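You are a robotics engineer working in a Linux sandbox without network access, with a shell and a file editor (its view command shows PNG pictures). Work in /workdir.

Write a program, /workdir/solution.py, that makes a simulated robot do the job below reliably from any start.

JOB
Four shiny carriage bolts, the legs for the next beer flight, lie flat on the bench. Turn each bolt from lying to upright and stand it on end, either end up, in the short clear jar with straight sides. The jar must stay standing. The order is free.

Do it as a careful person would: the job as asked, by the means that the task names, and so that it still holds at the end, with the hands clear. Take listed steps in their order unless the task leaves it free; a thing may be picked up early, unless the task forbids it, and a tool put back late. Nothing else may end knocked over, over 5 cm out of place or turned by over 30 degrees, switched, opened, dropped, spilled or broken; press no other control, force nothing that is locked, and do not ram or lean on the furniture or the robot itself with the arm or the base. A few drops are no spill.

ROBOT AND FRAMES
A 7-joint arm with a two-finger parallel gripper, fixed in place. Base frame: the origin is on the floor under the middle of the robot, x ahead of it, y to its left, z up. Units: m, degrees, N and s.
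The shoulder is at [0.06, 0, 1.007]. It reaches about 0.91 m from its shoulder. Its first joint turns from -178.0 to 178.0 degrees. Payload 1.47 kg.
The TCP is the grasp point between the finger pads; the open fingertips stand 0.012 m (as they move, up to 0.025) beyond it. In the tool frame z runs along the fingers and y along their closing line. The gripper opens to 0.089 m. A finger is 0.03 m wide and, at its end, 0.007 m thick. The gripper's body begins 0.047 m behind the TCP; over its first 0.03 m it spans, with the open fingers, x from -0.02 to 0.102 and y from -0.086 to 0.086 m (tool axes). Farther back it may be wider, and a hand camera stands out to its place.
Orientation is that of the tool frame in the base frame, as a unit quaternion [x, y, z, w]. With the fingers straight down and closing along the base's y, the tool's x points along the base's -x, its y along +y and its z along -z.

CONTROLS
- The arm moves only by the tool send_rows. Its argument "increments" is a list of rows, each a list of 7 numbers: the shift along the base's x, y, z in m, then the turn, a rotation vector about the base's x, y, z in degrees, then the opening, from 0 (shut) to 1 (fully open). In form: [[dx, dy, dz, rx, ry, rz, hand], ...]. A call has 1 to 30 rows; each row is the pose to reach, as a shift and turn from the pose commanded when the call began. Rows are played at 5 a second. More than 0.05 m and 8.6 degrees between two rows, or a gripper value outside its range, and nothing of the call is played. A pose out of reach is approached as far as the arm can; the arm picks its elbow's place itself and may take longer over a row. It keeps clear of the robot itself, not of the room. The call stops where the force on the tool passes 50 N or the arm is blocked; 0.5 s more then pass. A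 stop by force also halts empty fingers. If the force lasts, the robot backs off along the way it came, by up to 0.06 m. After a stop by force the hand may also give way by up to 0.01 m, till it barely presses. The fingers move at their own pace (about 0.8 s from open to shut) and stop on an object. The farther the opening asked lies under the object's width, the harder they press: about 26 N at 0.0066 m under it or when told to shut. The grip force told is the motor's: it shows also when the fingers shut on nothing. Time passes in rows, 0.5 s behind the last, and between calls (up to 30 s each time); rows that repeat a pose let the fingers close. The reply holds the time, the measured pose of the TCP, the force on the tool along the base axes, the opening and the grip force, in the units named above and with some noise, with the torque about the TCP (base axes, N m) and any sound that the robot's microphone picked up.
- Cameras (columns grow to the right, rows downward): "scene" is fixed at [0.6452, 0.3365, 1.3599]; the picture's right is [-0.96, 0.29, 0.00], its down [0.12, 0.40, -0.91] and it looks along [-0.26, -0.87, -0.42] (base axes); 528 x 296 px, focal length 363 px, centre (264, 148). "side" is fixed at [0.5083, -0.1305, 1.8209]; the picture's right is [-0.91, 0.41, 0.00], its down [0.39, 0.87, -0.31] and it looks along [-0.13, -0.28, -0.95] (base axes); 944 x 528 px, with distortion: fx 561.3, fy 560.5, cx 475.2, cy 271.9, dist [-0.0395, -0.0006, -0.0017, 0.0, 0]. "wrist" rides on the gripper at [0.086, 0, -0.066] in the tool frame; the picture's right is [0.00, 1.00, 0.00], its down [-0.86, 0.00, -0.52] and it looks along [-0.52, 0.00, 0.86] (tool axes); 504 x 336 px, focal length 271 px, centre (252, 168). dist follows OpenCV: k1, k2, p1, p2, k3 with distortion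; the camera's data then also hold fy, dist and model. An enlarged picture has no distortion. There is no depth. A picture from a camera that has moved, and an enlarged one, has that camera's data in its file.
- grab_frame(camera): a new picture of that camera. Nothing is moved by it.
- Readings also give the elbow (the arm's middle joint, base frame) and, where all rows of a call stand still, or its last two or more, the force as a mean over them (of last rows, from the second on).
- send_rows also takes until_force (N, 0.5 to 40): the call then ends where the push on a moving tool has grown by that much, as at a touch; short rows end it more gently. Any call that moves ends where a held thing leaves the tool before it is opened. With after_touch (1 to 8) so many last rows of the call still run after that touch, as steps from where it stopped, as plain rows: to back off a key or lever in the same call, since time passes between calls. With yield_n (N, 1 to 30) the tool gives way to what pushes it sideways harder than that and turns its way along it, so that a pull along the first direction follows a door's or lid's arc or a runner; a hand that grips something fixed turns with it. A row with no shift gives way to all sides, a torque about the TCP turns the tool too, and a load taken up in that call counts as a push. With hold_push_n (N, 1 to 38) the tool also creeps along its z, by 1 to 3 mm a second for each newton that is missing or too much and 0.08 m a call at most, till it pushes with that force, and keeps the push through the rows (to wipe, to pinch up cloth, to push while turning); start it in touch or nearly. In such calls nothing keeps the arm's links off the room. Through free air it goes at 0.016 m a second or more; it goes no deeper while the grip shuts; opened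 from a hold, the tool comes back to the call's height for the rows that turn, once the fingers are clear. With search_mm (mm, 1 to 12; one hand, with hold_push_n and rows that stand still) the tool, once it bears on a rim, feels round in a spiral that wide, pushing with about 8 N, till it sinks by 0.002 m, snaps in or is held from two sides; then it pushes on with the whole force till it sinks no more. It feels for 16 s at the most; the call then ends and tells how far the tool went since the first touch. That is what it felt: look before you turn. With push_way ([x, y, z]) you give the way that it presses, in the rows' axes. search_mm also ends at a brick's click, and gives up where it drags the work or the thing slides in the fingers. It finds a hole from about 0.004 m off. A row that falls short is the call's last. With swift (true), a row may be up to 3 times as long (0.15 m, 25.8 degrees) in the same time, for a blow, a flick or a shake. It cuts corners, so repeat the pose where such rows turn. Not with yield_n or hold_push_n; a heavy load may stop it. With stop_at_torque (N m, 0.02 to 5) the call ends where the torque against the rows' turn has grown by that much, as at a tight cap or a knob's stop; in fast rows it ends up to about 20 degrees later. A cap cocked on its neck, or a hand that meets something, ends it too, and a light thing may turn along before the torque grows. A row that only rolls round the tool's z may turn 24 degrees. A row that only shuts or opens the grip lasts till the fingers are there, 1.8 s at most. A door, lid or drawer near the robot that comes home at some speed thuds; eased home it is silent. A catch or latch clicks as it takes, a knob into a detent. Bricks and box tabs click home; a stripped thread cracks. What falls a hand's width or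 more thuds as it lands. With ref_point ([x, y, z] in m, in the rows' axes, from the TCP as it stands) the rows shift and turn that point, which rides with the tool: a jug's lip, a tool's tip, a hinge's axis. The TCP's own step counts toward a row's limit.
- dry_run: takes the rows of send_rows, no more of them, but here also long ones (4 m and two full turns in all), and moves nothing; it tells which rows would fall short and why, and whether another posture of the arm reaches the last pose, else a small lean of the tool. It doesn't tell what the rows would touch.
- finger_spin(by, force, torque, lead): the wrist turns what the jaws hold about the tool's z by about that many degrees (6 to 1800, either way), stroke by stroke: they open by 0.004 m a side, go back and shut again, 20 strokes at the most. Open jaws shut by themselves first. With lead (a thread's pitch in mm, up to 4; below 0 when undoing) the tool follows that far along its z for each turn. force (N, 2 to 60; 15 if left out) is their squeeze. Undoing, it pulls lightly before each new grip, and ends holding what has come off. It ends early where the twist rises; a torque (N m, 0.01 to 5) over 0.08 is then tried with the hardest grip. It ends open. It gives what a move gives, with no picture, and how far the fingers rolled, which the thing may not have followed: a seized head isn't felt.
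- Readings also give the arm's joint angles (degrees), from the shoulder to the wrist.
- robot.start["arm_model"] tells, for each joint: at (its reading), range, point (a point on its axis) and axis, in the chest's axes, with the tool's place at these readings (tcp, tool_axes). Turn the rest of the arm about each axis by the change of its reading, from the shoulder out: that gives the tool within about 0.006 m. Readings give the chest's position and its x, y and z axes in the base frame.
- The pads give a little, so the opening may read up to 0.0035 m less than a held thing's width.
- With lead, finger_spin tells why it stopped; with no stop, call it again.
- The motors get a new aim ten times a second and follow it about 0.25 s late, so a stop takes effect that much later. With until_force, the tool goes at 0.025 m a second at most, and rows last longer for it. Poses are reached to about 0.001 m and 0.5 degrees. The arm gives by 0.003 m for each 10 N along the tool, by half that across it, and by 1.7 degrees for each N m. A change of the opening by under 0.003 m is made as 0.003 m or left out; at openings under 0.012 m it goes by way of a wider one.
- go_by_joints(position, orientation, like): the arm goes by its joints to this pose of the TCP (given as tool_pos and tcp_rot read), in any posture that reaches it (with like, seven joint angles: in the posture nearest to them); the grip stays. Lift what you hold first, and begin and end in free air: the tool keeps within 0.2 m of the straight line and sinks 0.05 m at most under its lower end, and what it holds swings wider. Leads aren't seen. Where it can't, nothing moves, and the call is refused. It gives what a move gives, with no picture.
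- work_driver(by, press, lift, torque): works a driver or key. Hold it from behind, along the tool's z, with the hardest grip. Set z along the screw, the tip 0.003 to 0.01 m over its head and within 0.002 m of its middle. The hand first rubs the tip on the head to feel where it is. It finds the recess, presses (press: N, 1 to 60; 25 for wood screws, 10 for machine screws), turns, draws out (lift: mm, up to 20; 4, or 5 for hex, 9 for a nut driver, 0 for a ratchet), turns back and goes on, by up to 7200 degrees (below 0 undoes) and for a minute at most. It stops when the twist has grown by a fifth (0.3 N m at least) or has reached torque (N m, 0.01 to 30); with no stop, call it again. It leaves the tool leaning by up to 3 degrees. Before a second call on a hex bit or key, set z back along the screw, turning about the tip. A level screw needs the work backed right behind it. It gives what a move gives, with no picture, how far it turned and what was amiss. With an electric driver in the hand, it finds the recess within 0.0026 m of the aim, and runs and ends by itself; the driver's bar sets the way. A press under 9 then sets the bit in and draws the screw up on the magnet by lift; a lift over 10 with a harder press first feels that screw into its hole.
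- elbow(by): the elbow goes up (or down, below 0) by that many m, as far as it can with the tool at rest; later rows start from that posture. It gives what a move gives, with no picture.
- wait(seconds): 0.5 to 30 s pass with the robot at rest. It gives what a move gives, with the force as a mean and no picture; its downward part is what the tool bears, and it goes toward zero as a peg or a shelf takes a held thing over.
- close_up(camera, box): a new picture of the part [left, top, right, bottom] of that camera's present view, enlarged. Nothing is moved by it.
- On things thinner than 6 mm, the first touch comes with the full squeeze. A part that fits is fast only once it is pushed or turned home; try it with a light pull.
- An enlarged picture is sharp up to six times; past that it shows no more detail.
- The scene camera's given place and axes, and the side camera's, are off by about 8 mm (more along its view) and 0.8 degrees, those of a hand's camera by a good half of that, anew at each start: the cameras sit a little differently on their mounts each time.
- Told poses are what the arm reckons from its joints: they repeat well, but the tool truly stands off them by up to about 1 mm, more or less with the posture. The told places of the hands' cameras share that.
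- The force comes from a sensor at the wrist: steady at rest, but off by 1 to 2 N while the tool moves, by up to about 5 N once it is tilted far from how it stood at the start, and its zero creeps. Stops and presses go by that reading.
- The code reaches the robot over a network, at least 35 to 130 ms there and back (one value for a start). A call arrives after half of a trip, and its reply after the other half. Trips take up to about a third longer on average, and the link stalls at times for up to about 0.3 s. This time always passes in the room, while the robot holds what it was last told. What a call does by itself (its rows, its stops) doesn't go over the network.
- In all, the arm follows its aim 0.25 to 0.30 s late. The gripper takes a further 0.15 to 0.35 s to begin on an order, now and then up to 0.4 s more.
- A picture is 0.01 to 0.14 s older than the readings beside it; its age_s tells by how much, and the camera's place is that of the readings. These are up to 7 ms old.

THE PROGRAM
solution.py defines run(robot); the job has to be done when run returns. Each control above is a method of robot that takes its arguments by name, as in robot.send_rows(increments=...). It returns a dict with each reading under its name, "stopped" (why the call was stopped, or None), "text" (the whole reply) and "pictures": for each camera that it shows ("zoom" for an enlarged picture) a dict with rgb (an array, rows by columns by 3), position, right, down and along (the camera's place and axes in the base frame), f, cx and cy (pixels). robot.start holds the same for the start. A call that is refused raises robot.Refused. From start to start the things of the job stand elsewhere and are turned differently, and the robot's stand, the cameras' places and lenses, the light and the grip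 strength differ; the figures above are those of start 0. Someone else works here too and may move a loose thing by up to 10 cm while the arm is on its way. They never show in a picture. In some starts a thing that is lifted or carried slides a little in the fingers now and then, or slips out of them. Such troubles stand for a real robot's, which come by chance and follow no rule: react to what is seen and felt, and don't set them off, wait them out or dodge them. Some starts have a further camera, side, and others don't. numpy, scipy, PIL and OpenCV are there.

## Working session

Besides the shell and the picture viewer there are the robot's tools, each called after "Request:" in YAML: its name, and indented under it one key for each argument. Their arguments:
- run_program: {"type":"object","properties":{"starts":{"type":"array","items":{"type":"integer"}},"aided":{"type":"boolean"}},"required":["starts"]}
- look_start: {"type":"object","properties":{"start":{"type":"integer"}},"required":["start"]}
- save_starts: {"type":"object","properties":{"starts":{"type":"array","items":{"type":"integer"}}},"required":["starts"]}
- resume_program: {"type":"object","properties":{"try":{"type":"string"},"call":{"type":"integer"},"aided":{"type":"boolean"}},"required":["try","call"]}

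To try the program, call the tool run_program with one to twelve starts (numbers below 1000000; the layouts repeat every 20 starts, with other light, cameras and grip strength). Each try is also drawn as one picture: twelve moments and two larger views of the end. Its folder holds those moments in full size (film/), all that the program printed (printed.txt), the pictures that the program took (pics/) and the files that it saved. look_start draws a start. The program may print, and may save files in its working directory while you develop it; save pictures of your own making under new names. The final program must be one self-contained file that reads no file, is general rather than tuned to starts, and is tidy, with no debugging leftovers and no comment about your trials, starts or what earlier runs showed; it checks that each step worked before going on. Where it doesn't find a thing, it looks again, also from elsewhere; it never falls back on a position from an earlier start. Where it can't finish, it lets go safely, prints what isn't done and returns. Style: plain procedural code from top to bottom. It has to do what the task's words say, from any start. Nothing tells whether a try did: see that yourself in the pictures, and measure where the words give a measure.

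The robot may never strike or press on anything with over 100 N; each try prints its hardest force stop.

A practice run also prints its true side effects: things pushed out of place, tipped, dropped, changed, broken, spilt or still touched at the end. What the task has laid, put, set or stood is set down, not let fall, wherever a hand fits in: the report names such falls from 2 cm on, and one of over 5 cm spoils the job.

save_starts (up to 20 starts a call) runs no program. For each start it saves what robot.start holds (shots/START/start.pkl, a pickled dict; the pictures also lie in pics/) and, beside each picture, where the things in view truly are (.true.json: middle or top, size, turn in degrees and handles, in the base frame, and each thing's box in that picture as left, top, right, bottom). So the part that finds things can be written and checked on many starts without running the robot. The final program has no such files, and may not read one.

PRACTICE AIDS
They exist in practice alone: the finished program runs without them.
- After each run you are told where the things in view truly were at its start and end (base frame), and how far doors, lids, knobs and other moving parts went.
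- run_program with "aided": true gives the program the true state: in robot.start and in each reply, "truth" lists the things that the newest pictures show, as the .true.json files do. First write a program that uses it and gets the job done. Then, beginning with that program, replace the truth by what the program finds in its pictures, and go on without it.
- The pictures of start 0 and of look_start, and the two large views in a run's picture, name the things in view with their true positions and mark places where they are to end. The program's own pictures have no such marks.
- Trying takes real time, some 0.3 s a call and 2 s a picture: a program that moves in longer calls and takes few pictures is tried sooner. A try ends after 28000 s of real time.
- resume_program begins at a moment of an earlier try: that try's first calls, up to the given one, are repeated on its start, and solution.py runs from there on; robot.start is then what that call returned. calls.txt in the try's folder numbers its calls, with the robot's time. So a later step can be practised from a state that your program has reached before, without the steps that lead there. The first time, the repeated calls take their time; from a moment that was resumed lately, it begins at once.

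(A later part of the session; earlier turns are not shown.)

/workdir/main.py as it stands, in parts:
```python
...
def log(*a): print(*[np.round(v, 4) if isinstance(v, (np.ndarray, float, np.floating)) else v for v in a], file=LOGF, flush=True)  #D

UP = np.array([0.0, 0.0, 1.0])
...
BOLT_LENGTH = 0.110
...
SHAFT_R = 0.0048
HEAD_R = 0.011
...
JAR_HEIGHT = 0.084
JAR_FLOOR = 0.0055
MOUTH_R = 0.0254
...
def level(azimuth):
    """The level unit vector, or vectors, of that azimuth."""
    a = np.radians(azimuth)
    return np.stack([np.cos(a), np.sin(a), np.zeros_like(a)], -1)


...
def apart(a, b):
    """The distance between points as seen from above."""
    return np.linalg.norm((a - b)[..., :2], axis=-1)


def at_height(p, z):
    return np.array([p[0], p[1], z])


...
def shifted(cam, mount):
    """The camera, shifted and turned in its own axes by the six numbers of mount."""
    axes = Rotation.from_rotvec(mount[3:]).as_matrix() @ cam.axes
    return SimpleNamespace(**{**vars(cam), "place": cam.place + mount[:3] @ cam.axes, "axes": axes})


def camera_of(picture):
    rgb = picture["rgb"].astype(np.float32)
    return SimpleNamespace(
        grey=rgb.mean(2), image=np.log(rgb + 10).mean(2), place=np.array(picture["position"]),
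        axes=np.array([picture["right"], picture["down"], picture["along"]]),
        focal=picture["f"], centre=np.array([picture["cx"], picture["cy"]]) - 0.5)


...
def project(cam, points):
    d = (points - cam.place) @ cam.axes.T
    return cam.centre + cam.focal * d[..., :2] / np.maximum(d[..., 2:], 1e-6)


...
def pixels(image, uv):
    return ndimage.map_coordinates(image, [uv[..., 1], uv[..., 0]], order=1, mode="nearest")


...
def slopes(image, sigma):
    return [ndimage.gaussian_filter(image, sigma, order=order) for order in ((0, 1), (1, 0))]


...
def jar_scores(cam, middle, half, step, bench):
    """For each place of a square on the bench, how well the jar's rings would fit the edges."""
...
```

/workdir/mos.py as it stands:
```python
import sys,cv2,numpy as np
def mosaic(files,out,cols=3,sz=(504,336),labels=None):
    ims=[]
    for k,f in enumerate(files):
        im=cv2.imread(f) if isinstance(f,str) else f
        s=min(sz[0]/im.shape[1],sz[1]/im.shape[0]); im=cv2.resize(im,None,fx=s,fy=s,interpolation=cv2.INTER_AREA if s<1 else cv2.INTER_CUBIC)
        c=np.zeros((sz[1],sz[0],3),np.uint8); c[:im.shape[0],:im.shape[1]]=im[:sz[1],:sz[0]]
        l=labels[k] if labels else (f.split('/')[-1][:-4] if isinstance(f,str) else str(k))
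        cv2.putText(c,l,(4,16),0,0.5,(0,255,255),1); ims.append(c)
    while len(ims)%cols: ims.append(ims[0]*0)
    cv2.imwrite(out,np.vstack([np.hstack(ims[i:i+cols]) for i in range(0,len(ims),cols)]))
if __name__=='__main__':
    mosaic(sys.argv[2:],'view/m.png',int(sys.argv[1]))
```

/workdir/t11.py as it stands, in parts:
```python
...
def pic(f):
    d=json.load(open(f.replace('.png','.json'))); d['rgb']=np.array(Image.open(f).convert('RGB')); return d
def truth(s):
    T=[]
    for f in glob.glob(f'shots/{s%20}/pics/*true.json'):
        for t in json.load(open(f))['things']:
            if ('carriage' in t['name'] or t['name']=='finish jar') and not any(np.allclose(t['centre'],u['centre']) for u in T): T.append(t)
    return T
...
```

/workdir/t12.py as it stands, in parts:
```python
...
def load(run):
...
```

```bash
cd /workdir
cat > sumlog.py <<'EOF'
import sys,re,glob
for d in sys.argv[1:]:
    L=open(d+'/log.txt').read().split('\n'); out=[]
    for i,l in enumerate(L):
        t=l.split()
        if not t: continue
        if t[0]=='survey': out.append('S')
        elif t[0]=='refine': out.append('refine(%s>%s)'%(t[-2],t[-1]))
        elif t[0]=='touch': out.append('\n   touch %.1f'%(float(t[1])*1000))
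        elif t[0]=='floor': out.append('floor %.1f'%(float(t[2])*1000))
        elif t[0]=='laid': out.append('LAID %.1f'%(float(t[1])*1000))
        elif t[0]=='shift': out.append('SHIFT room %s pitch %s'%(t[1],t[2]))
        elif t[0]=='spot': out.append('spot %s/%s c%.0f'%(t[1],t[2],float(t[4])))
        elif t[0]=='held': out.append('h%s'%t[2]+('' if float(t[-1])>0.85 else '(tone %s)'%t[-1]))
        elif t[0]=='jar' and t[1]!='guesses': out.append('j%s/%s'%(t[-2],t[-1]))
        elif t[0]=='close' and float(t[-1])>0.009: out.append('MOVED %s'%t[-1])
        elif t[0] in('SETBACK','END','short'): out.append('\n  '+l[:200])
    print(d,' '.join(out))
EOF
python3 sumlog.py runs/011_*
```

```text
runs/011_start24 S j0.54/0 refine(0.0021>0.0004) j0.63/0 
   touch 0.4 j0.53/0 h69.0 spot 0/0 c0 h67.8 h67.6 floor -1.8 j0.55/1 
   touch 0.2 j0.48/1 h69.2 spot 85/-10 c1 h68.1 h67.5 floor -1.4 j0.45/2 
   touch -0.4 j0.42/2 h68.7 spot -85/20 c1 h67.8 h67.8 floor -1.7 j0.33/3 MOVED 0.0101 
   touch 0.1 j0.36/3 h64.1 spot -180/-10 c1 h57.9 h57.6 floor -2.6 j0.27/4 
  END 293.1 4 4
runs/011_start40 S j0.33/0 j0.49/0 
   touch 1.1 j0.41/0 h68.2 spot 0/0 c0 h67.5 h67.3 floor 0.3 j0.42/1 
   touch 0.3 j0.38/0 h68.0 spot 85/0 c0 h63.7 h63.7 floor 0.0 j0.35/1 
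   touch 0.1 j0.33/2 h67.9 spot -85/10 c0 h67.3 h67.1 floor 0.1 j0.26/3 
   touch 0.0 j0.24/3 h68.4 spot -180/-10 c0 h64.0 h63.8 floor 0.5 j0.2/4 
  END 289.6 4 4
runs/011_start42 S j0.36/0 refine(0.0011>0.0005) j0.57/0 
   touch 0.1 j0.53/0 h68.9 spot 0/0 c0 h68.3 h68.2 floor -1.3 j0.51/1 
   touch 0.1 j0.48/1 h68.6 spot 85/-10 c1 h67.5 h67.5 floor -1.3 j0.43/2 
   touch 0.0 j0.38/2 h68.5 spot -85/10 c1 h68.6 h68.7 floor -1.3 j0.32/3 SHIFT room 0.0303 pitch 90 
   touch -0.5 LAID -0.3 
   touch 0.5 j0.35/3 h68.8 spot -180/0 c5 h68.5 h68.6 floor -2.0 j0.26/4 
  END 324.2 4 4
runs/011_start43 S j0.3/0 refine(0.0013>0.0002) j0.55/0 
   touch -1.2 j0.42/0 h69.7 spot 0/0 c0 h67.6 h67.5 floor 0.8 j0.47/1 
   touch 0.0 j0.38/1 h69.8 spot 85/-10 c0 h68.0 h68.0 floor -1.1 j0.37/2 
   touch -0.1 j0.34/2 h69.6 spot -85/10 c0 h67.8 h67.7 floor -0.8 j0.31/3 SHIFT room 0.0389 pitch 90 
   touch -0.2 LAID -0.5 
   touch 0.0 j0.29/3 h69.5 spot -180/0 c3 h68.0 h67.9 floor 0.4 j0.23/4 
  END 317.2 4 4
runs/011_start46 S j0.32/0 refine(0.0018>0.0005) j0.55/0 
   touch 0.4 j0.49/0 h69.1 spot 0/0 c0 h68.4 h68.2 floor 0.5 j0.48/1 
   touch -0.1 j0.46/1 h64.6 spot 85/-20 c1 h63.4 h63.2 floor -0.1 j0.4/2 
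   touch 0.2 j0.35/2 h63.4 spot -85/30 c1 h63.4 h63.3 floor -0.1 j0.31/3 SHIFT room 0.0208 pitch 90 
   touch -0.6 LAID -0.1 
   touch 0.5 j0.31/3 h68.5 spot -175/10 c7 h63.8 h63.7 floor -0.1 j0.24/4 
  END 329.6 4 4
runs/011_start55 S j0.1/0 j0.05/0 j0.05/0 S j0.06/0 j0.06/0 j0.07/0 S j0.19/0 j0.11/0 j0.06/0 S j0.06/0 j0.05/0 j0.06/0 S j0.49/0 refine(0.0005>0.0003) j0.54/0 
   touch -0.3 j0.49/0 h68.7 spot 0/0 c0 h67.6 h67.7 floor -1.1 j0.48/1 
   touch 0.1 j0.44/1 h68.5 spot 85/-20 c1 h68.0 h68.0 floor -1.3 j0.37/2 
   touch 0.0 j0.39/2 h68.0 spot -85/20 c1 h68.0 h68.0 floor -1.6 j0.29/3 
   touch -0.1 j0.33/3 h69.0 spot -180/0 c1 h68.2 h68.3 floor -1.8 j0.21/4 
  END 306.3 4 4
```

View /workdir/runs/011_start42/film.png

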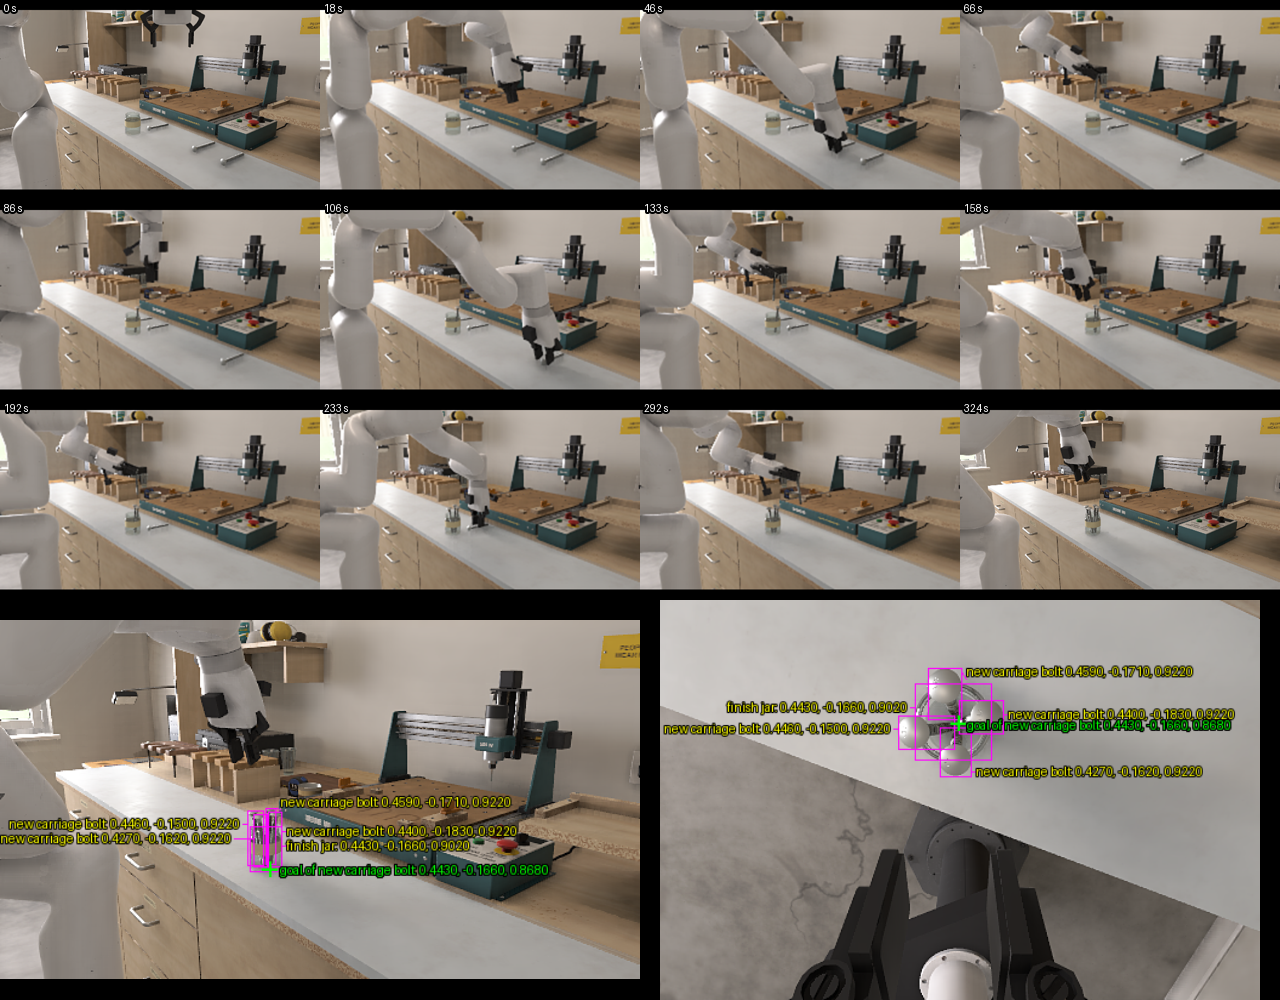

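```bash
cd /workdir && sed -n 1,75p runs/011_start40/log.txt | cut -c1-150 | grep -v "  stop"; ls runs/011_start40/pics/*png | xargs -n1 basename | tr '\n' ' '
```

```text
mount [-0.3224 -0.3104 -1.7194 -0.1894 -0.2657 -3.1977] 0.2692
survey 0 0.55 -48.0326
  bolt guesses [0.33 0.28 0.26 0.2  0.08 0.07 0.07 0.06 0.06 0.06]
    fit_lying [ 0.6717 -0.2496  0.8705] snr 29.0 tone 1.0 len 0.1003 stretch 1.0015
  bolt [ 0.6331 -0.2108  0.871 ] -45.1 0.8593
    fit_lying [ 0.5868 -0.3338  0.8705] snr 29.7 tone 1.0 len 0.0993 stretch 1.001
  bolt [ 0.5482 -0.2949  0.871 ] -45.1 0.8596
    fit_lying [ 0.4043 -0.5156  0.8705] snr 29.6 tone 0.99 len 0.0993 stretch 1.001
  bolt [ 0.3658 -0.4771  0.871 ] -45.0 0.8596
    fit_lying [ 0.3203 -0.5998  0.8705] snr 23.5 tone 1.0 len 0.099 stretch 1.003
  bolt [ 0.2813 -0.5609  0.871 ] -44.9 0.8587
  jar guesses [0.24 0.15 0.13]
    jar [ 0.5615 -0.4306  0.8594] score 0.33 0
    fit_lying [ 0.4043 -0.5164  0.8699] snr 28.5 tone 1.0 len 0.1005 stretch 0.9985
    fit_lying [ 0.407  -0.5162  0.8699] snr 27.3 tone 1.0 len 0.1005 stretch 0.9945
    fit_lying [ 0.413  -0.525   0.8699] snr 53.0 tone 0.97 len 0.0628 stretch 1.0225
    fit_lying [ 0.5955 -0.3414  0.8699] snr 33.0 tone 0.9 len 0.0963 stretch 1.0265
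    fit_lying [ 0.5893 -0.3323  0.8699] snr 31.1 tone 1.0 len 0.1 stretch 0.996
    fit_lying [ 0.5956 -0.3419  0.8699] snr 71.6 tone 0.98 len 0.0605 stretch 1.023
    fit_lying [ 0.3284 -0.6093  0.8699] snr 54.4 tone 0.99 len 0.0655 stretch 1.0255
    fit_lying [ 0.6798 -0.2578  0.8699] snr 76.3 tone 0.99 len 0.06 stretch 1.025
    jar [ 0.5625 -0.4312  0.8594] score 0.49 0
    fit_lying [ 0.5884 -0.3339  0.8699] snr 26.5 tone 0.99 len 0.101 stretch 0.9955
  close [ 0.5502 -0.2955  0.8704] -45.1 0.8606 moved 0.002
bolt 42.1 [ 0.5502 -0.2955  0.8704] room 0.0406
  touch 0.0011 [-36.2, 14.3, 6.1, 118.6, -11.9, 30.3, 24.0]
  gap 0.0216
    jar [ 0.5639 -0.431   0.8605] score 0.41 0
    held angle 68.2 depth -0.0001 y 0.0002 -0.01 tone 0.93
  spot 0 0 cost 0.0 way -100.5364
    held angle 67.5 depth -0.0005 y -0.0002 -0.004 tone 0.95
    held angle 67.3 depth -0.0001 y 0.0004 -0.014 tone 0.94
  floor 84.2 0.0003 [-33.6, 29.3, 10.1, 91.9, -74.0, 66.2, -66.2] [-1.4, 0.7, 0.7]
    head 0.46 r 0.0263 az -102 lean 11
    jar [ 0.5637 -0.4308  0.8605] score 0.42 1
    fit_lying [ 0.6726 -0.2491  0.871 ] snr 31.6 tone 1.0 len 0.0998 stretch 0.9985
  close [ 0.6344 -0.2106  0.8715] -45.1 0.8609 moved 0.0013
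bolt 103.6 [ 0.6344 -0.2106  0.8715] room 0.1442
  touch 0.0003 [-22.1, 21.5, 4.2, 107.6, -16.6, 35.8, 38.9]
  gap 0.0216
    jar [ 0.5635 -0.4314  0.8608] score 0.38 0
    held angle 68.0 depth -0.0001 y 0.0002 -0.014 tone 0.92
  spot 85 0 cost 0.0 way -15.5851
    held angle 63.7 depth -0.0005 y 0.0 -0.014 tone 0.95
    held angle 63.7 depth 0.0001 y 0.0002 -0.02 tone 0.94
  floor 146.2 0.0 [-26.2, 35.4, 6.4, 83.6, -72.5, 73.3, -72.4] [-1.3, 0.9, 1.4]
    head 0.62 r 0.0246 az -30 lean 7
    jar [ 0.5641 -0.4312  0.8608] score 0.35 1
    fit_lying [ 0.405  -0.5171  0.8713] snr 26.4 tone 0.99 len 0.1 stretch 1.0
  close [ 0.3665 -0.4785  0.8718] -45.0 0.8608 moved 0.0016
bolt 165.2 [ 0.3665 -0.4785  0.8718] room 0.0405
  touch 0.0001 [-47.8, 13.6, -10.6, 119.7, 13.1, 30.0, -23.4]
  gap 0.022
    head 0.62 r 0.0246 az -28 lean 7
    head 0.52 r 0.0251 az -102 lean 7
    jar [ 0.5631 -0.4326  0.8609] score 0.33 2
    held angle 67.9 depth 0.001 y 0.0003 -0.018 tone 0.92
  spot -85 10 cost 0.3333 way -185.6863
    held angle 67.3 depth -0.0001 y 0.0003 -0.016 tone 0.94
    held angle 67.1 depth -0.0001 y 0.0004 -0.024 tone 0.94
  floor 206.9 0.0001 [-39.9, 18.9, 15.3, 111.4, -92.9, 57.9, -46.8] [-1.8, 1.0, 1.5]
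    head 0.59 r 0.0258 az -28 lean 7
    head 0.58 r 0.0243 az -179 lean 11
    head 0.55 r 0.0265 az -101 lean 7
    jar [ 0.5633 -0.4304  0.8609] score 0.26 3
    fit_lying [ 0.3206 -0.6019  0.8714] snr 22.8 tone 0.99 len 0.1003 stretch 1.0015
  close [ 0.2825 -0.5633  0.8719] -45.4 0.8605 moved 0.0026
bolt 227.7 [ 0.2825 -0.5633  0.8719] room 0.2158
000_scene.png 000_side.png 000_wrist.png 005_wrist.png 008_wrist.png 009_zoom.png 011_zoom.png 012_zoom.png 013_zoom.png 014_zoom.png 016_wrist.png 017_zoom.png 020_wrist.png 021_zoom.png 023_wrist.png 024_zoom.png 027_wrist.png 028_zoom.png 030_wrist.png 031_zoom.png 034_wrist.png 035_zoom.png 037_wrist.png 038_zoom.png 041_wrist.png 042_zoom.png 044_wrist.png 045_zoom.png 048_wrist.png 049_zoom.png 060_wrist.png 061_zoom.png 063_zoom.png 067_zoom.png 070_zoom.png 085_wrist.png 086_zoom.png 088_wrist.png 089_zoom.png 100_wrist.png 101_zoom.png 102_zoom.png 106_zoom.png 108_zoom.png 122_wrist.png 123_zoom.png 125_wrist.png 126_zoom.png 137_wrist.png 138_zoom.png 139_zoom.png 143_zoom.png 145_zoom.png 158_wrist.png 159_zoom.png 161_wrist.png 162_zoom.png 172_wrist.png 173_zoom.png 174_zoom.png 178_zoom.png 180_zoom.png 193_wrist.png 194_zoom.png 
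```

```bash
cd /workdir && P=runs/011_start40/pics; python3 mos.py 2 $P/086_zoom.png $P/101_zoom.png $P/123_zoom.png $P/194_zoom.png
```

```text
(no output)
```

View /workdir/view/m.png

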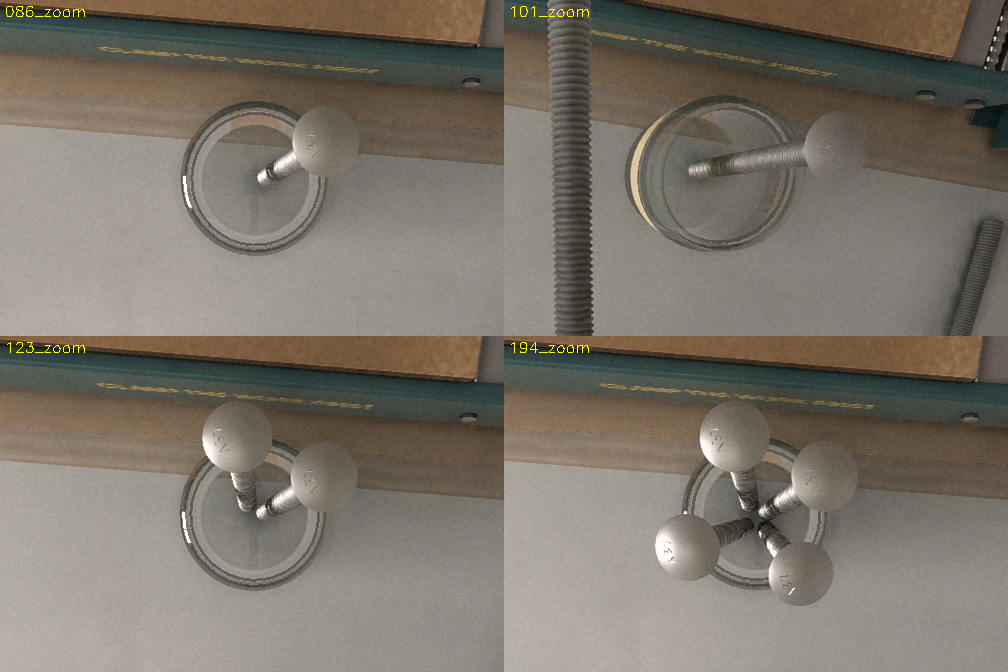

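```bash
cd /workdir && cat > t14.py <<'EOF'
from t11 import *
from scipy import ndimage
def jarpics(run):
    """(zoom picture, mount, jar, placed) for close looks at the jar"""
    L=open(f'runs/{run}/log.txt').read()
    mt=re.findall(r'^(?:refine|mount) \[([^\]]*)\]',L,re.M)[-1]; mount=np.array(mt.split(),float)/1000
    s=int(run.split('start')[1]); tj=m.at_height(np.array([t['centre'] for t in truth(s) if t['name']=='finish jar'][0]),0.86)
    out=[]
    for f in sorted(glob.glob(f'runs/{run}/pics/*zoom.png')):
        P=pic(f); cam=m.shifted(m.camera_of(P),mount)
        if cam.axes[2,2]<-0.9 and cam.place[2]<1.16 and m.apart(cam.place,tj)<0.075 and np.linalg.norm(m.project(cam,tj+m.UP*0.06)-[252,168])<45 and P['f']>400:
            sc,pts=m.jar_scores(cam,tj,0.055,0.0004,0.86); sc[m.apart(pts,tj)>0.015]=0
            out.append((os.path.basename(f),P,mount,m.at_height(pts[np.unravel_index(sc.argmax(),sc.shape)],0.86),tj))
    return out
if __name__=='__main__':
    D={r:jarpics(r) for r in [os.path.basename(x) for x in sorted(glob.glob('runs/'+sys.argv[1]))]}
    old=pickle.load(open('jarpics.pkl','rb')) if os.path.exists('jarpics.pkl') else {}
    old.update(D); pickle.dump(old,open('jarpics.pkl','wb'))
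    for r,L in D.items(): print(r,[((j-t)[:2]*1000).round(1).tolist() for _,_,_,j,t in L])
EOF
python3 t14.py '011_*'; python3 t14.py '008_*'
cat > t15.py <<'EOF'
from t11 import *
from scipy import ndimage
from main import *
def scores(cam,jar,rgb,cw,bw=0.7):
    way, lean, skew, slack = (g.ravel() for g in np.meshgrid(
        np.arange(0, 360, 1.5), np.radians([3, 7, 11, 16, 21, 25, 29]), [-30, 0, 30],
        np.arange(-0.0028, 0.0022, 0.0007)))
    upward = level(way + skew) * np.sin(lean)[:, None] + UP * np.cos(lean)[:, None]
    rest = jar + level(way) * (MOUTH_R - SHAFT_R + slack)[:, None] + UP * JAR_HEIGHT
    tip = rest - upward * (JAR_HEIGHT - JAR_FLOOR) / upward[:, 2:]
    head = tip + upward * BOLT_LENGTH
    across = level(way + skew + 90)
    circle = level(np.arange(0, 360, 9.0))[:, :2] * (HEAD_R - 0.0002)
    uv = project(cam, head[:, None] + circle @ np.stack([across, np.cross(upward, across)], 1))
    tint=np.log((rgb[...,0]+10.)/(rgb[...,2]+10.))*cw
    run = np.roll(uv, 1, 1) - np.roll(uv, -1, 1)
    out=run[...,::-1]*[1,-1]/np.linalg.norm(run,axis=-1,keepdims=True)
    G=[np.subtract(slopes(cam.image, 1), slopes(cam.image, 3)),np.subtract(slopes(tint, 1.5), slopes(tint, 4))]
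    gx,gy=G[0]
    busy = ndimage.gaussian_filter(1 - 1 / (1 + (gx ** 2 + gy ** 2) / 0.02 ** 2), 2)
    g=[(pixels(gx,uv),pixels(gy,uv)) for gx,gy in G]
    power=sum(gx**2+gy**2 for gx,gy in g)+1e-12
    agreement=sum((gx*out[...,0]+gy*out[...,1])**2 for gx,gy in g)/power
    score = (agreement ** 6 * power / (power + 0.004 ** 2)).mean(1)
    score -= bw * pixels(busy, 0.75 * uv + 0.25 * uv.mean(1, keepdims=True)).mean(1)
    res=[]
    for k in range(5):
        b=score.argmax(); res.append(round(score[b],2)); score[apart(head,head[b])<0.017]=-1
    return res
D=pickle.load(open('jarpics.pkl','rb'))
for r,L in D.items():
    print(r)
    for f,P,mount,jar,tj in L[::1]:
        cam=shifted(camera_of(P),mount)
        if r in ('011_start40','008_start24') or f==L[-1][0] or f==L[0][0] or f==L[5][0]:
            print('  ',f,*[np.array(scores(cam,jar,P['rgb'].astype(float),cw)) for cw in (0,1,2)])
EOF
python3 t15.py
```

```text
011_start24 [[-0.6, -1.0], [-0.6, -1.4], [-0.6, -1.0], [-0.6, -1.0], [-0.6, -1.0]]
011_start40 [[-1.4, 1.8], [-0.2, 2.2], [-0.2, 1.4], [-0.6, 2.6], [-0.6, 2.6], [-1.8, 1.8]]
011_start42 [[-1.0, -0.2], [-0.2, -1.8], [-1.0, -1.0], [-0.2, -1.8], [-1.0, -1.0], [-1.0, -0.2], [-0.2, -1.4], [-0.6, -1.8]]
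011_start43 [[0.6, 1.0], [-0.6, 1.4], [0.6, 0.2], [-0.6, 1.4], [0.6, 0.2], [1.8, 1.0], [0.2, 0.2], [1.0, 1.0]]
011_start46 [[-0.6, 1.4], [-1.0, 1.4], [-0.6, 1.8], [-0.6, 1.4], [-0.2, -0.2]]
011_start55 [[0.2, -0.6], [-0.2, -0.6], [0.2, -0.6], [0.2, 0.6], [0.6, -0.6]]
008_start21 [[1.4, -0.2], [1.0, -0.2], [1.0, -0.2], [-0.6, 1.0], [0.6, -0.6]]
008_start24 [[-0.6, -1.8], [-1.0, -2.2], [-1.4, -2.6], [-0.6, -2.2], [-1.0, -2.2], [0.6, -3.4]]
011_start24
   032_zoom.png [0.18 0.14 0.12 0.11 0.1 ] [0.17 0.16 0.13 0.12 0.1 ] [0.18 0.16 0.14 0.13 0.1 ]Traceback (most recent call last):
  File "/workdir/t15.py", line 35, in <module>
    if r in ('011_start40','008_start24') or f==L[-1][0] or f==L[0][0] or f==L[5][0]:
                                                                             ~^^^
IndexError: list index out of range
```

```bash
cd /workdir && sed -i "s/if r in ('011_start40'.*/if True:/" t15.py && sed -i 's/<45 and P/<75 and P/' t14.py && python3 t14.py '011_*' >/dev/null; python3 t14.py '008_*' > /dev/null; python3 t15.py
```

```text
011_start24
   032_zoom.png [0.18 0.14 0.12 0.11 0.1 ] [0.17 0.16 0.13 0.12 0.1 ] [0.18 0.16 0.14 0.13 0.1 ]
   048_zoom.png [0.34 0.3  0.21 0.15 0.11] [0.34 0.24 0.19 0.14 0.13] [0.34 0.25 0.2  0.19 0.14]
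   072_zoom.png [0.55 0.14 0.13 0.13 0.12] [0.59 0.16 0.13 0.12 0.12] [0.6  0.17 0.15 0.13 0.11]
   089_zoom.png [0.66 0.31 0.25 0.21 0.14] [0.66 0.31 0.23 0.2  0.16] [0.65 0.3  0.25 0.2  0.14]
   112_zoom.png [0.66 0.54 0.19 0.15 0.12] [0.71 0.6  0.17 0.14 0.12] [0.73 0.64 0.18 0.14 0.12]
   127_zoom.png [0.67 0.64 0.27 0.19 0.19] [0.7  0.68 0.26 0.19 0.18] [0.73 0.72 0.25 0.21 0.18]
   148_zoom.png [0.72 0.67 0.51 0.18 0.18] [0.72 0.68 0.55 0.17 0.17] [0.73 0.7  0.57 0.2  0.18]
   162_zoom.png [0.79 0.66 0.61 0.25 0.15] [0.79 0.68 0.64 0.22 0.12] [0.78 0.72 0.68 0.22 0.1 ]
   183_zoom.png [0.73 0.71 0.65 0.59 0.17] [0.72 0.72 0.65 0.6  0.16] [0.72 0.72 0.66 0.61 0.16]
011_start40
   045_zoom.png [0.2  0.19 0.19 0.16 0.14] [0.17 0.16 0.13 0.12 0.12] [0.18 0.15 0.13 0.11 0.1 ]
   061_zoom.png [0.3  0.29 0.24 0.21 0.11] [0.29 0.27 0.2  0.15 0.09] [0.26 0.24 0.2  0.14 0.11]
   086_zoom.png [0.46 0.19 0.17 0.15 0.15] [0.49 0.16 0.13 0.12 0.11] [0.51 0.14 0.12 0.12 0.11]
   101_zoom.png [0.39 0.25 0.23 0.21 0.14] [0.42 0.21 0.19 0.19 0.15] [0.48 0.19 0.18 0.17 0.12]
   123_zoom.png [0.67 0.45 0.21 0.16 0.15] [0.65 0.47 0.18 0.15 0.13] [0.62 0.51 0.17 0.15 0.12]
   138_zoom.png [0.58 0.45 0.25 0.25 0.2 ] [0.63 0.48 0.22 0.21 0.19] [0.63 0.5  0.23 0.19 0.18]
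   159_zoom.png [0.58 0.58 0.57 0.25 0.19] [0.59 0.59 0.55 0.22 0.16] [0.59 0.58 0.53 0.2  0.15]
   173_zoom.png [0.68 0.53 0.43 0.24 0.23] [0.67 0.58 0.45 0.23 0.2 ] [0.65 0.62 0.43 0.22 0.2 ]
   194_zoom.png [0.61 0.6  0.58 0.48 0.23] [0.6  0.6  0.57 0.51 0.21] [0.6  0.58 0.57 0.53 0.19]
011_start42
   031_zoom.png [0.15 0.13 0.12 0.11 0.08] [0.14 0.13 0.12 0.1  0.08] [0.14 0.14 0.13 0.09 0.08]
   048_zoom.png [0.4  0.17 0.15 0.14 0.14] [0.39 0.16 0.14 0.14 0.13] [0.39 0.16 0.14 0.14 0.13]
   072_zoom.png [0.71 0.14 0.12 0.12 0.11] [0.7  0.13 0.12 0.1  0.1 ] [0.68 0.13 0.1  0.1  0.09]
   089_zoom.png [0.68 0.16 0.15 0.14 0.14] [0.67 0.15 0.15 0.14 0.13] [0.66 0.15 0.14 0.14 0.14]
   112_zoom.png [0.75 0.67 0.15 0.14 0.13] [0.74 0.67 0.15 0.13 0.13] [0.73 0.66 0.15 0.14 0.14]
   127_zoom.png [0.83 0.74 0.3  0.22 0.2 ] [0.83 0.74 0.27 0.2  0.19] [0.82 0.74 0.25 0.19 0.19]
   148_zoom.png [0.73 0.68 0.65 0.16 0.14] [0.73 0.68 0.65 0.15 0.14] [0.73 0.69 0.65 0.15 0.14]
   181_zoom.png [0.73 0.68 0.65 0.19 0.18] [0.73 0.68 0.65 0.18 0.18] [0.72 0.68 0.64 0.18 0.18]
   201_zoom.png [0.76 0.71 0.69 0.67 0.16] [0.76 0.71 0.69 0.67 0.16] [0.76 0.71 0.69 0.68 0.16]
011_start43
   032_zoom.png [0.2  0.19 0.16 0.14 0.12] [0.18 0.16 0.14 0.12 0.11] [0.17 0.16 0.13 0.12 0.11]
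   049_zoom.png [0.32 0.29 0.29 0.21 0.2 ] [0.28 0.28 0.25 0.17 0.17] [0.27 0.25 0.25 0.24 0.18]
   073_zoom.png [0.58 0.23 0.2  0.2  0.15] [0.59 0.21 0.17 0.17 0.13] [0.59 0.21 0.15 0.15 0.14]
   090_zoom.png [0.56 0.33 0.28 0.27 0.22] [0.57 0.29 0.26 0.22 0.19] [0.59 0.26 0.26 0.19 0.18]
   112_zoom.png [0.63 0.57 0.24 0.18 0.18] [0.65 0.56 0.23 0.15 0.14] [0.65 0.56 0.21 0.15 0.13]
   127_zoom.png [0.54 0.47 0.31 0.25 0.21] [0.56 0.46 0.27 0.22 0.18] [0.6  0.47 0.23 0.22 0.18]
   148_zoom.png [0.61 0.53 0.52 0.19 0.18] [0.6  0.56 0.52 0.17 0.16] [0.59 0.57 0.51 0.16 0.14]
   181_zoom.png [0.55 0.53 0.49 0.22 0.21] [0.56 0.54 0.47 0.18 0.17] [0.59 0.52 0.44 0.17 0.17]
   201_zoom.png [0.65 0.65 0.58 0.55 0.18] [0.64 0.64 0.57 0.56 0.17] [0.63 0.63 0.58 0.57 0.16]
011_start46
   032_zoom.png [0.19 0.19 0.16 0.12 0.1 ] [0.16 0.15 0.13 0.11 0.09] [0.16 0.14 0.14 0.11 0.1 ]
   048_zoom.png [0.31 0.25 0.22 0.2  0.16] [0.29 0.24 0.19 0.18 0.13] [0.27 0.21 0.19 0.18 0.13]
   072_zoom.png [0.6  0.21 0.15 0.1  0.1 ] [0.59 0.2  0.13 0.1  0.08] [0.6  0.2  0.13 0.12 0.08]
   089_zoom.png [0.67 0.24 0.21 0.21 0.16] [0.67 0.22 0.19 0.19 0.13] [0.67 0.21 0.2  0.2  0.17]
   112_zoom.png [0.6  0.59 0.17 0.15 0.13] [0.6  0.59 0.15 0.12 0.12] [0.6  0.59 0.16 0.12 0.11]
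   127_zoom.png [0.67 0.63 0.24 0.24 0.2 ] [0.67 0.62 0.23 0.21 0.19] [0.67 0.61 0.24 0.23 0.18]
   148_zoom.png [0.69 0.57 0.54 0.22 0.15] [0.69 0.57 0.56 0.21 0.12] [0.68 0.6  0.55 0.22 0.11]
   181_zoom.png [0.73 0.66 0.63 0.25 0.14] [0.73 0.65 0.63 0.23 0.12] [0.72 0.64 0.63 0.22 0.12]
   201_zoom.png [0.65 0.64 0.6  0.58 0.24] [0.65 0.65 0.6  0.59 0.2 ] [0.65 0.64 0.6  0.59 0.2 ]
011_start55
   055_zoom.png [0.17 0.16 0.14 0.14 0.14] [0.15 0.15 0.14 0.13 0.12] [0.15 0.15 0.13 0.13 0.11]
   072_zoom.png [0.38 0.3  0.26 0.2  0.17] [0.35 0.27 0.25 0.19 0.17] [0.33 0.25 0.23 0.18 0.17]
   096_zoom.png [0.56 0.2  0.17 0.17 0.17] [0.56 0.16 0.15 0.15 0.13] [0.55 0.13 0.13 0.13 0.13]
   111_zoom.png [0.58 0.3  0.25 0.24 0.18] [0.56 0.29 0.24 0.2  0.16] [0.53 0.27 0.24 0.18 0.14]
   133_zoom.png [0.68 0.61 0.2  0.19 0.16] [0.66 0.58 0.19 0.17 0.15] [0.64 0.56 0.18 0.17 0.13]
   148_zoom.png [0.73 0.71 0.28 0.22 0.14] [0.73 0.7  0.26 0.19 0.11] [0.72 0.66 0.25 0.19 0.1 ]
   169_zoom.png [0.67 0.62 0.55 0.19 0.19] [0.67 0.61 0.57 0.17 0.16] [0.66 0.61 0.59 0.16 0.16]
   183_zoom.png [0.71 0.65 0.61 0.2  0.15] [0.7  0.63 0.6  0.18 0.12] [0.69 0.6  0.58 0.17 0.1 ]
   204_zoom.png [0.67 0.65 0.64 0.55 0.23] [0.66 0.64 0.64 0.56 0.22] [0.65 0.64 0.64 0.55 0.22]
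008_start21
   024_zoom.png [0.21 0.2  0.18 0.18 0.16] [0.17 0.17 0.16 0.15 0.13] [0.16 0.15 0.14 0.14 0.12]
   041_zoom.png [0.29 0.27 0.26 0.22 0.14] [0.27 0.26 0.25 0.2  0.18] [0.26 0.25 0.24 0.19 0.17]
   065_zoom.png [0.61 0.19 0.17 0.16 0.15] [0.61 0.17 0.15 0.14 0.12] [0.61 0.15 0.14 0.12 0.11]
   082_zoom.png [0.67 0.28 0.27 0.22 0.17] [0.66 0.25 0.24 0.2  0.12] [0.64 0.24 0.22 0.18 0.15]
   105_zoom.png [0.64 0.61 0.22 0.2  0.17] [0.64 0.61 0.18 0.18 0.16] [0.63 0.61 0.18 0.16 0.16]
   120_zoom.png [0.72 0.72 0.29 0.24 0.22] [0.71 0.71 0.27 0.19 0.19] [0.69 0.69 0.25 0.18 0.16]
   141_zoom.png [0.64 0.59 0.57 0.22 0.16] [0.64 0.59 0.55 0.19 0.14] [0.63 0.58 0.52 0.18 0.15]
   174_zoom.png [0.64 0.57 0.57 0.31 0.27] [0.64 0.57 0.56 0.27 0.25] [0.63 0.56 0.54 0.27 0.23]
   195_zoom.png [0.6  0.59 0.58 0.57 0.23] [0.59 0.58 0.57 0.57 0.22] [0.6  0.58 0.58 0.58 0.22]
008_start24
   018_zoom.png [0.18 0.15 0.14 0.14 0.1 ] [0.17 0.15 0.15 0.14 0.1 ] [0.17 0.15 0.14 0.14 0.1 ]
   034_zoom.png [0.34 0.25 0.22 0.17 0.15] [0.33 0.22 0.21 0.15 0.13] [0.32 0.24 0.2  0.16 0.15]
   058_zoom.png [0.57 0.21 0.19 0.16 0.11] [0.57 0.19 0.17 0.15 0.09] [0.57 0.2  0.17 0.15 0.08]
   075_zoom.png [0.54 0.28 0.28 0.21 0.17] [0.53 0.26 0.23 0.17 0.14] [0.51 0.24 0.23 0.16 0.16]
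   098_zoom.png [0.8  0.57 0.23 0.2  0.18] [0.8  0.58 0.2  0.2  0.16] [0.79 0.6  0.21 0.19 0.18]
   113_zoom.png [0.74 0.55 0.22 0.22 0.21] [0.77 0.53 0.21 0.2  0.17] [0.8  0.52 0.22 0.18 0.17]
   134_zoom.png [0.72 0.59 0.22 0.18 0.13] [0.72 0.59 0.21 0.15 0.12] [0.71 0.57 0.21 0.15 0.13]
   150_zoom.png [0.74 0.65 0.33 0.16 0.16] [0.75 0.64 0.31 0.15 0.14] [0.77 0.66 0.3  0.17 0.16]
   169_zoom.png [0.65 0.53 0.27 0.21 0.2 ] [0.65 0.54 0.25 0.2  0.19] [0.64 0.55 0.26 0.21 0.18]
   189_zoom.png [0.79 0.65 0.6  0.21 0.15] [0.8  0.65 0.6  0.23 0.16] [0.8  0.64 0.6  0.24 0.17]
```

```bash
cd /workdir && P=runs/008_start24/pics; python3 mos.py 2 $P/098_zoom.png $P/134_zoom.png $P/169_zoom.png $P/189_zoom.png
```

```text
(no output)
```

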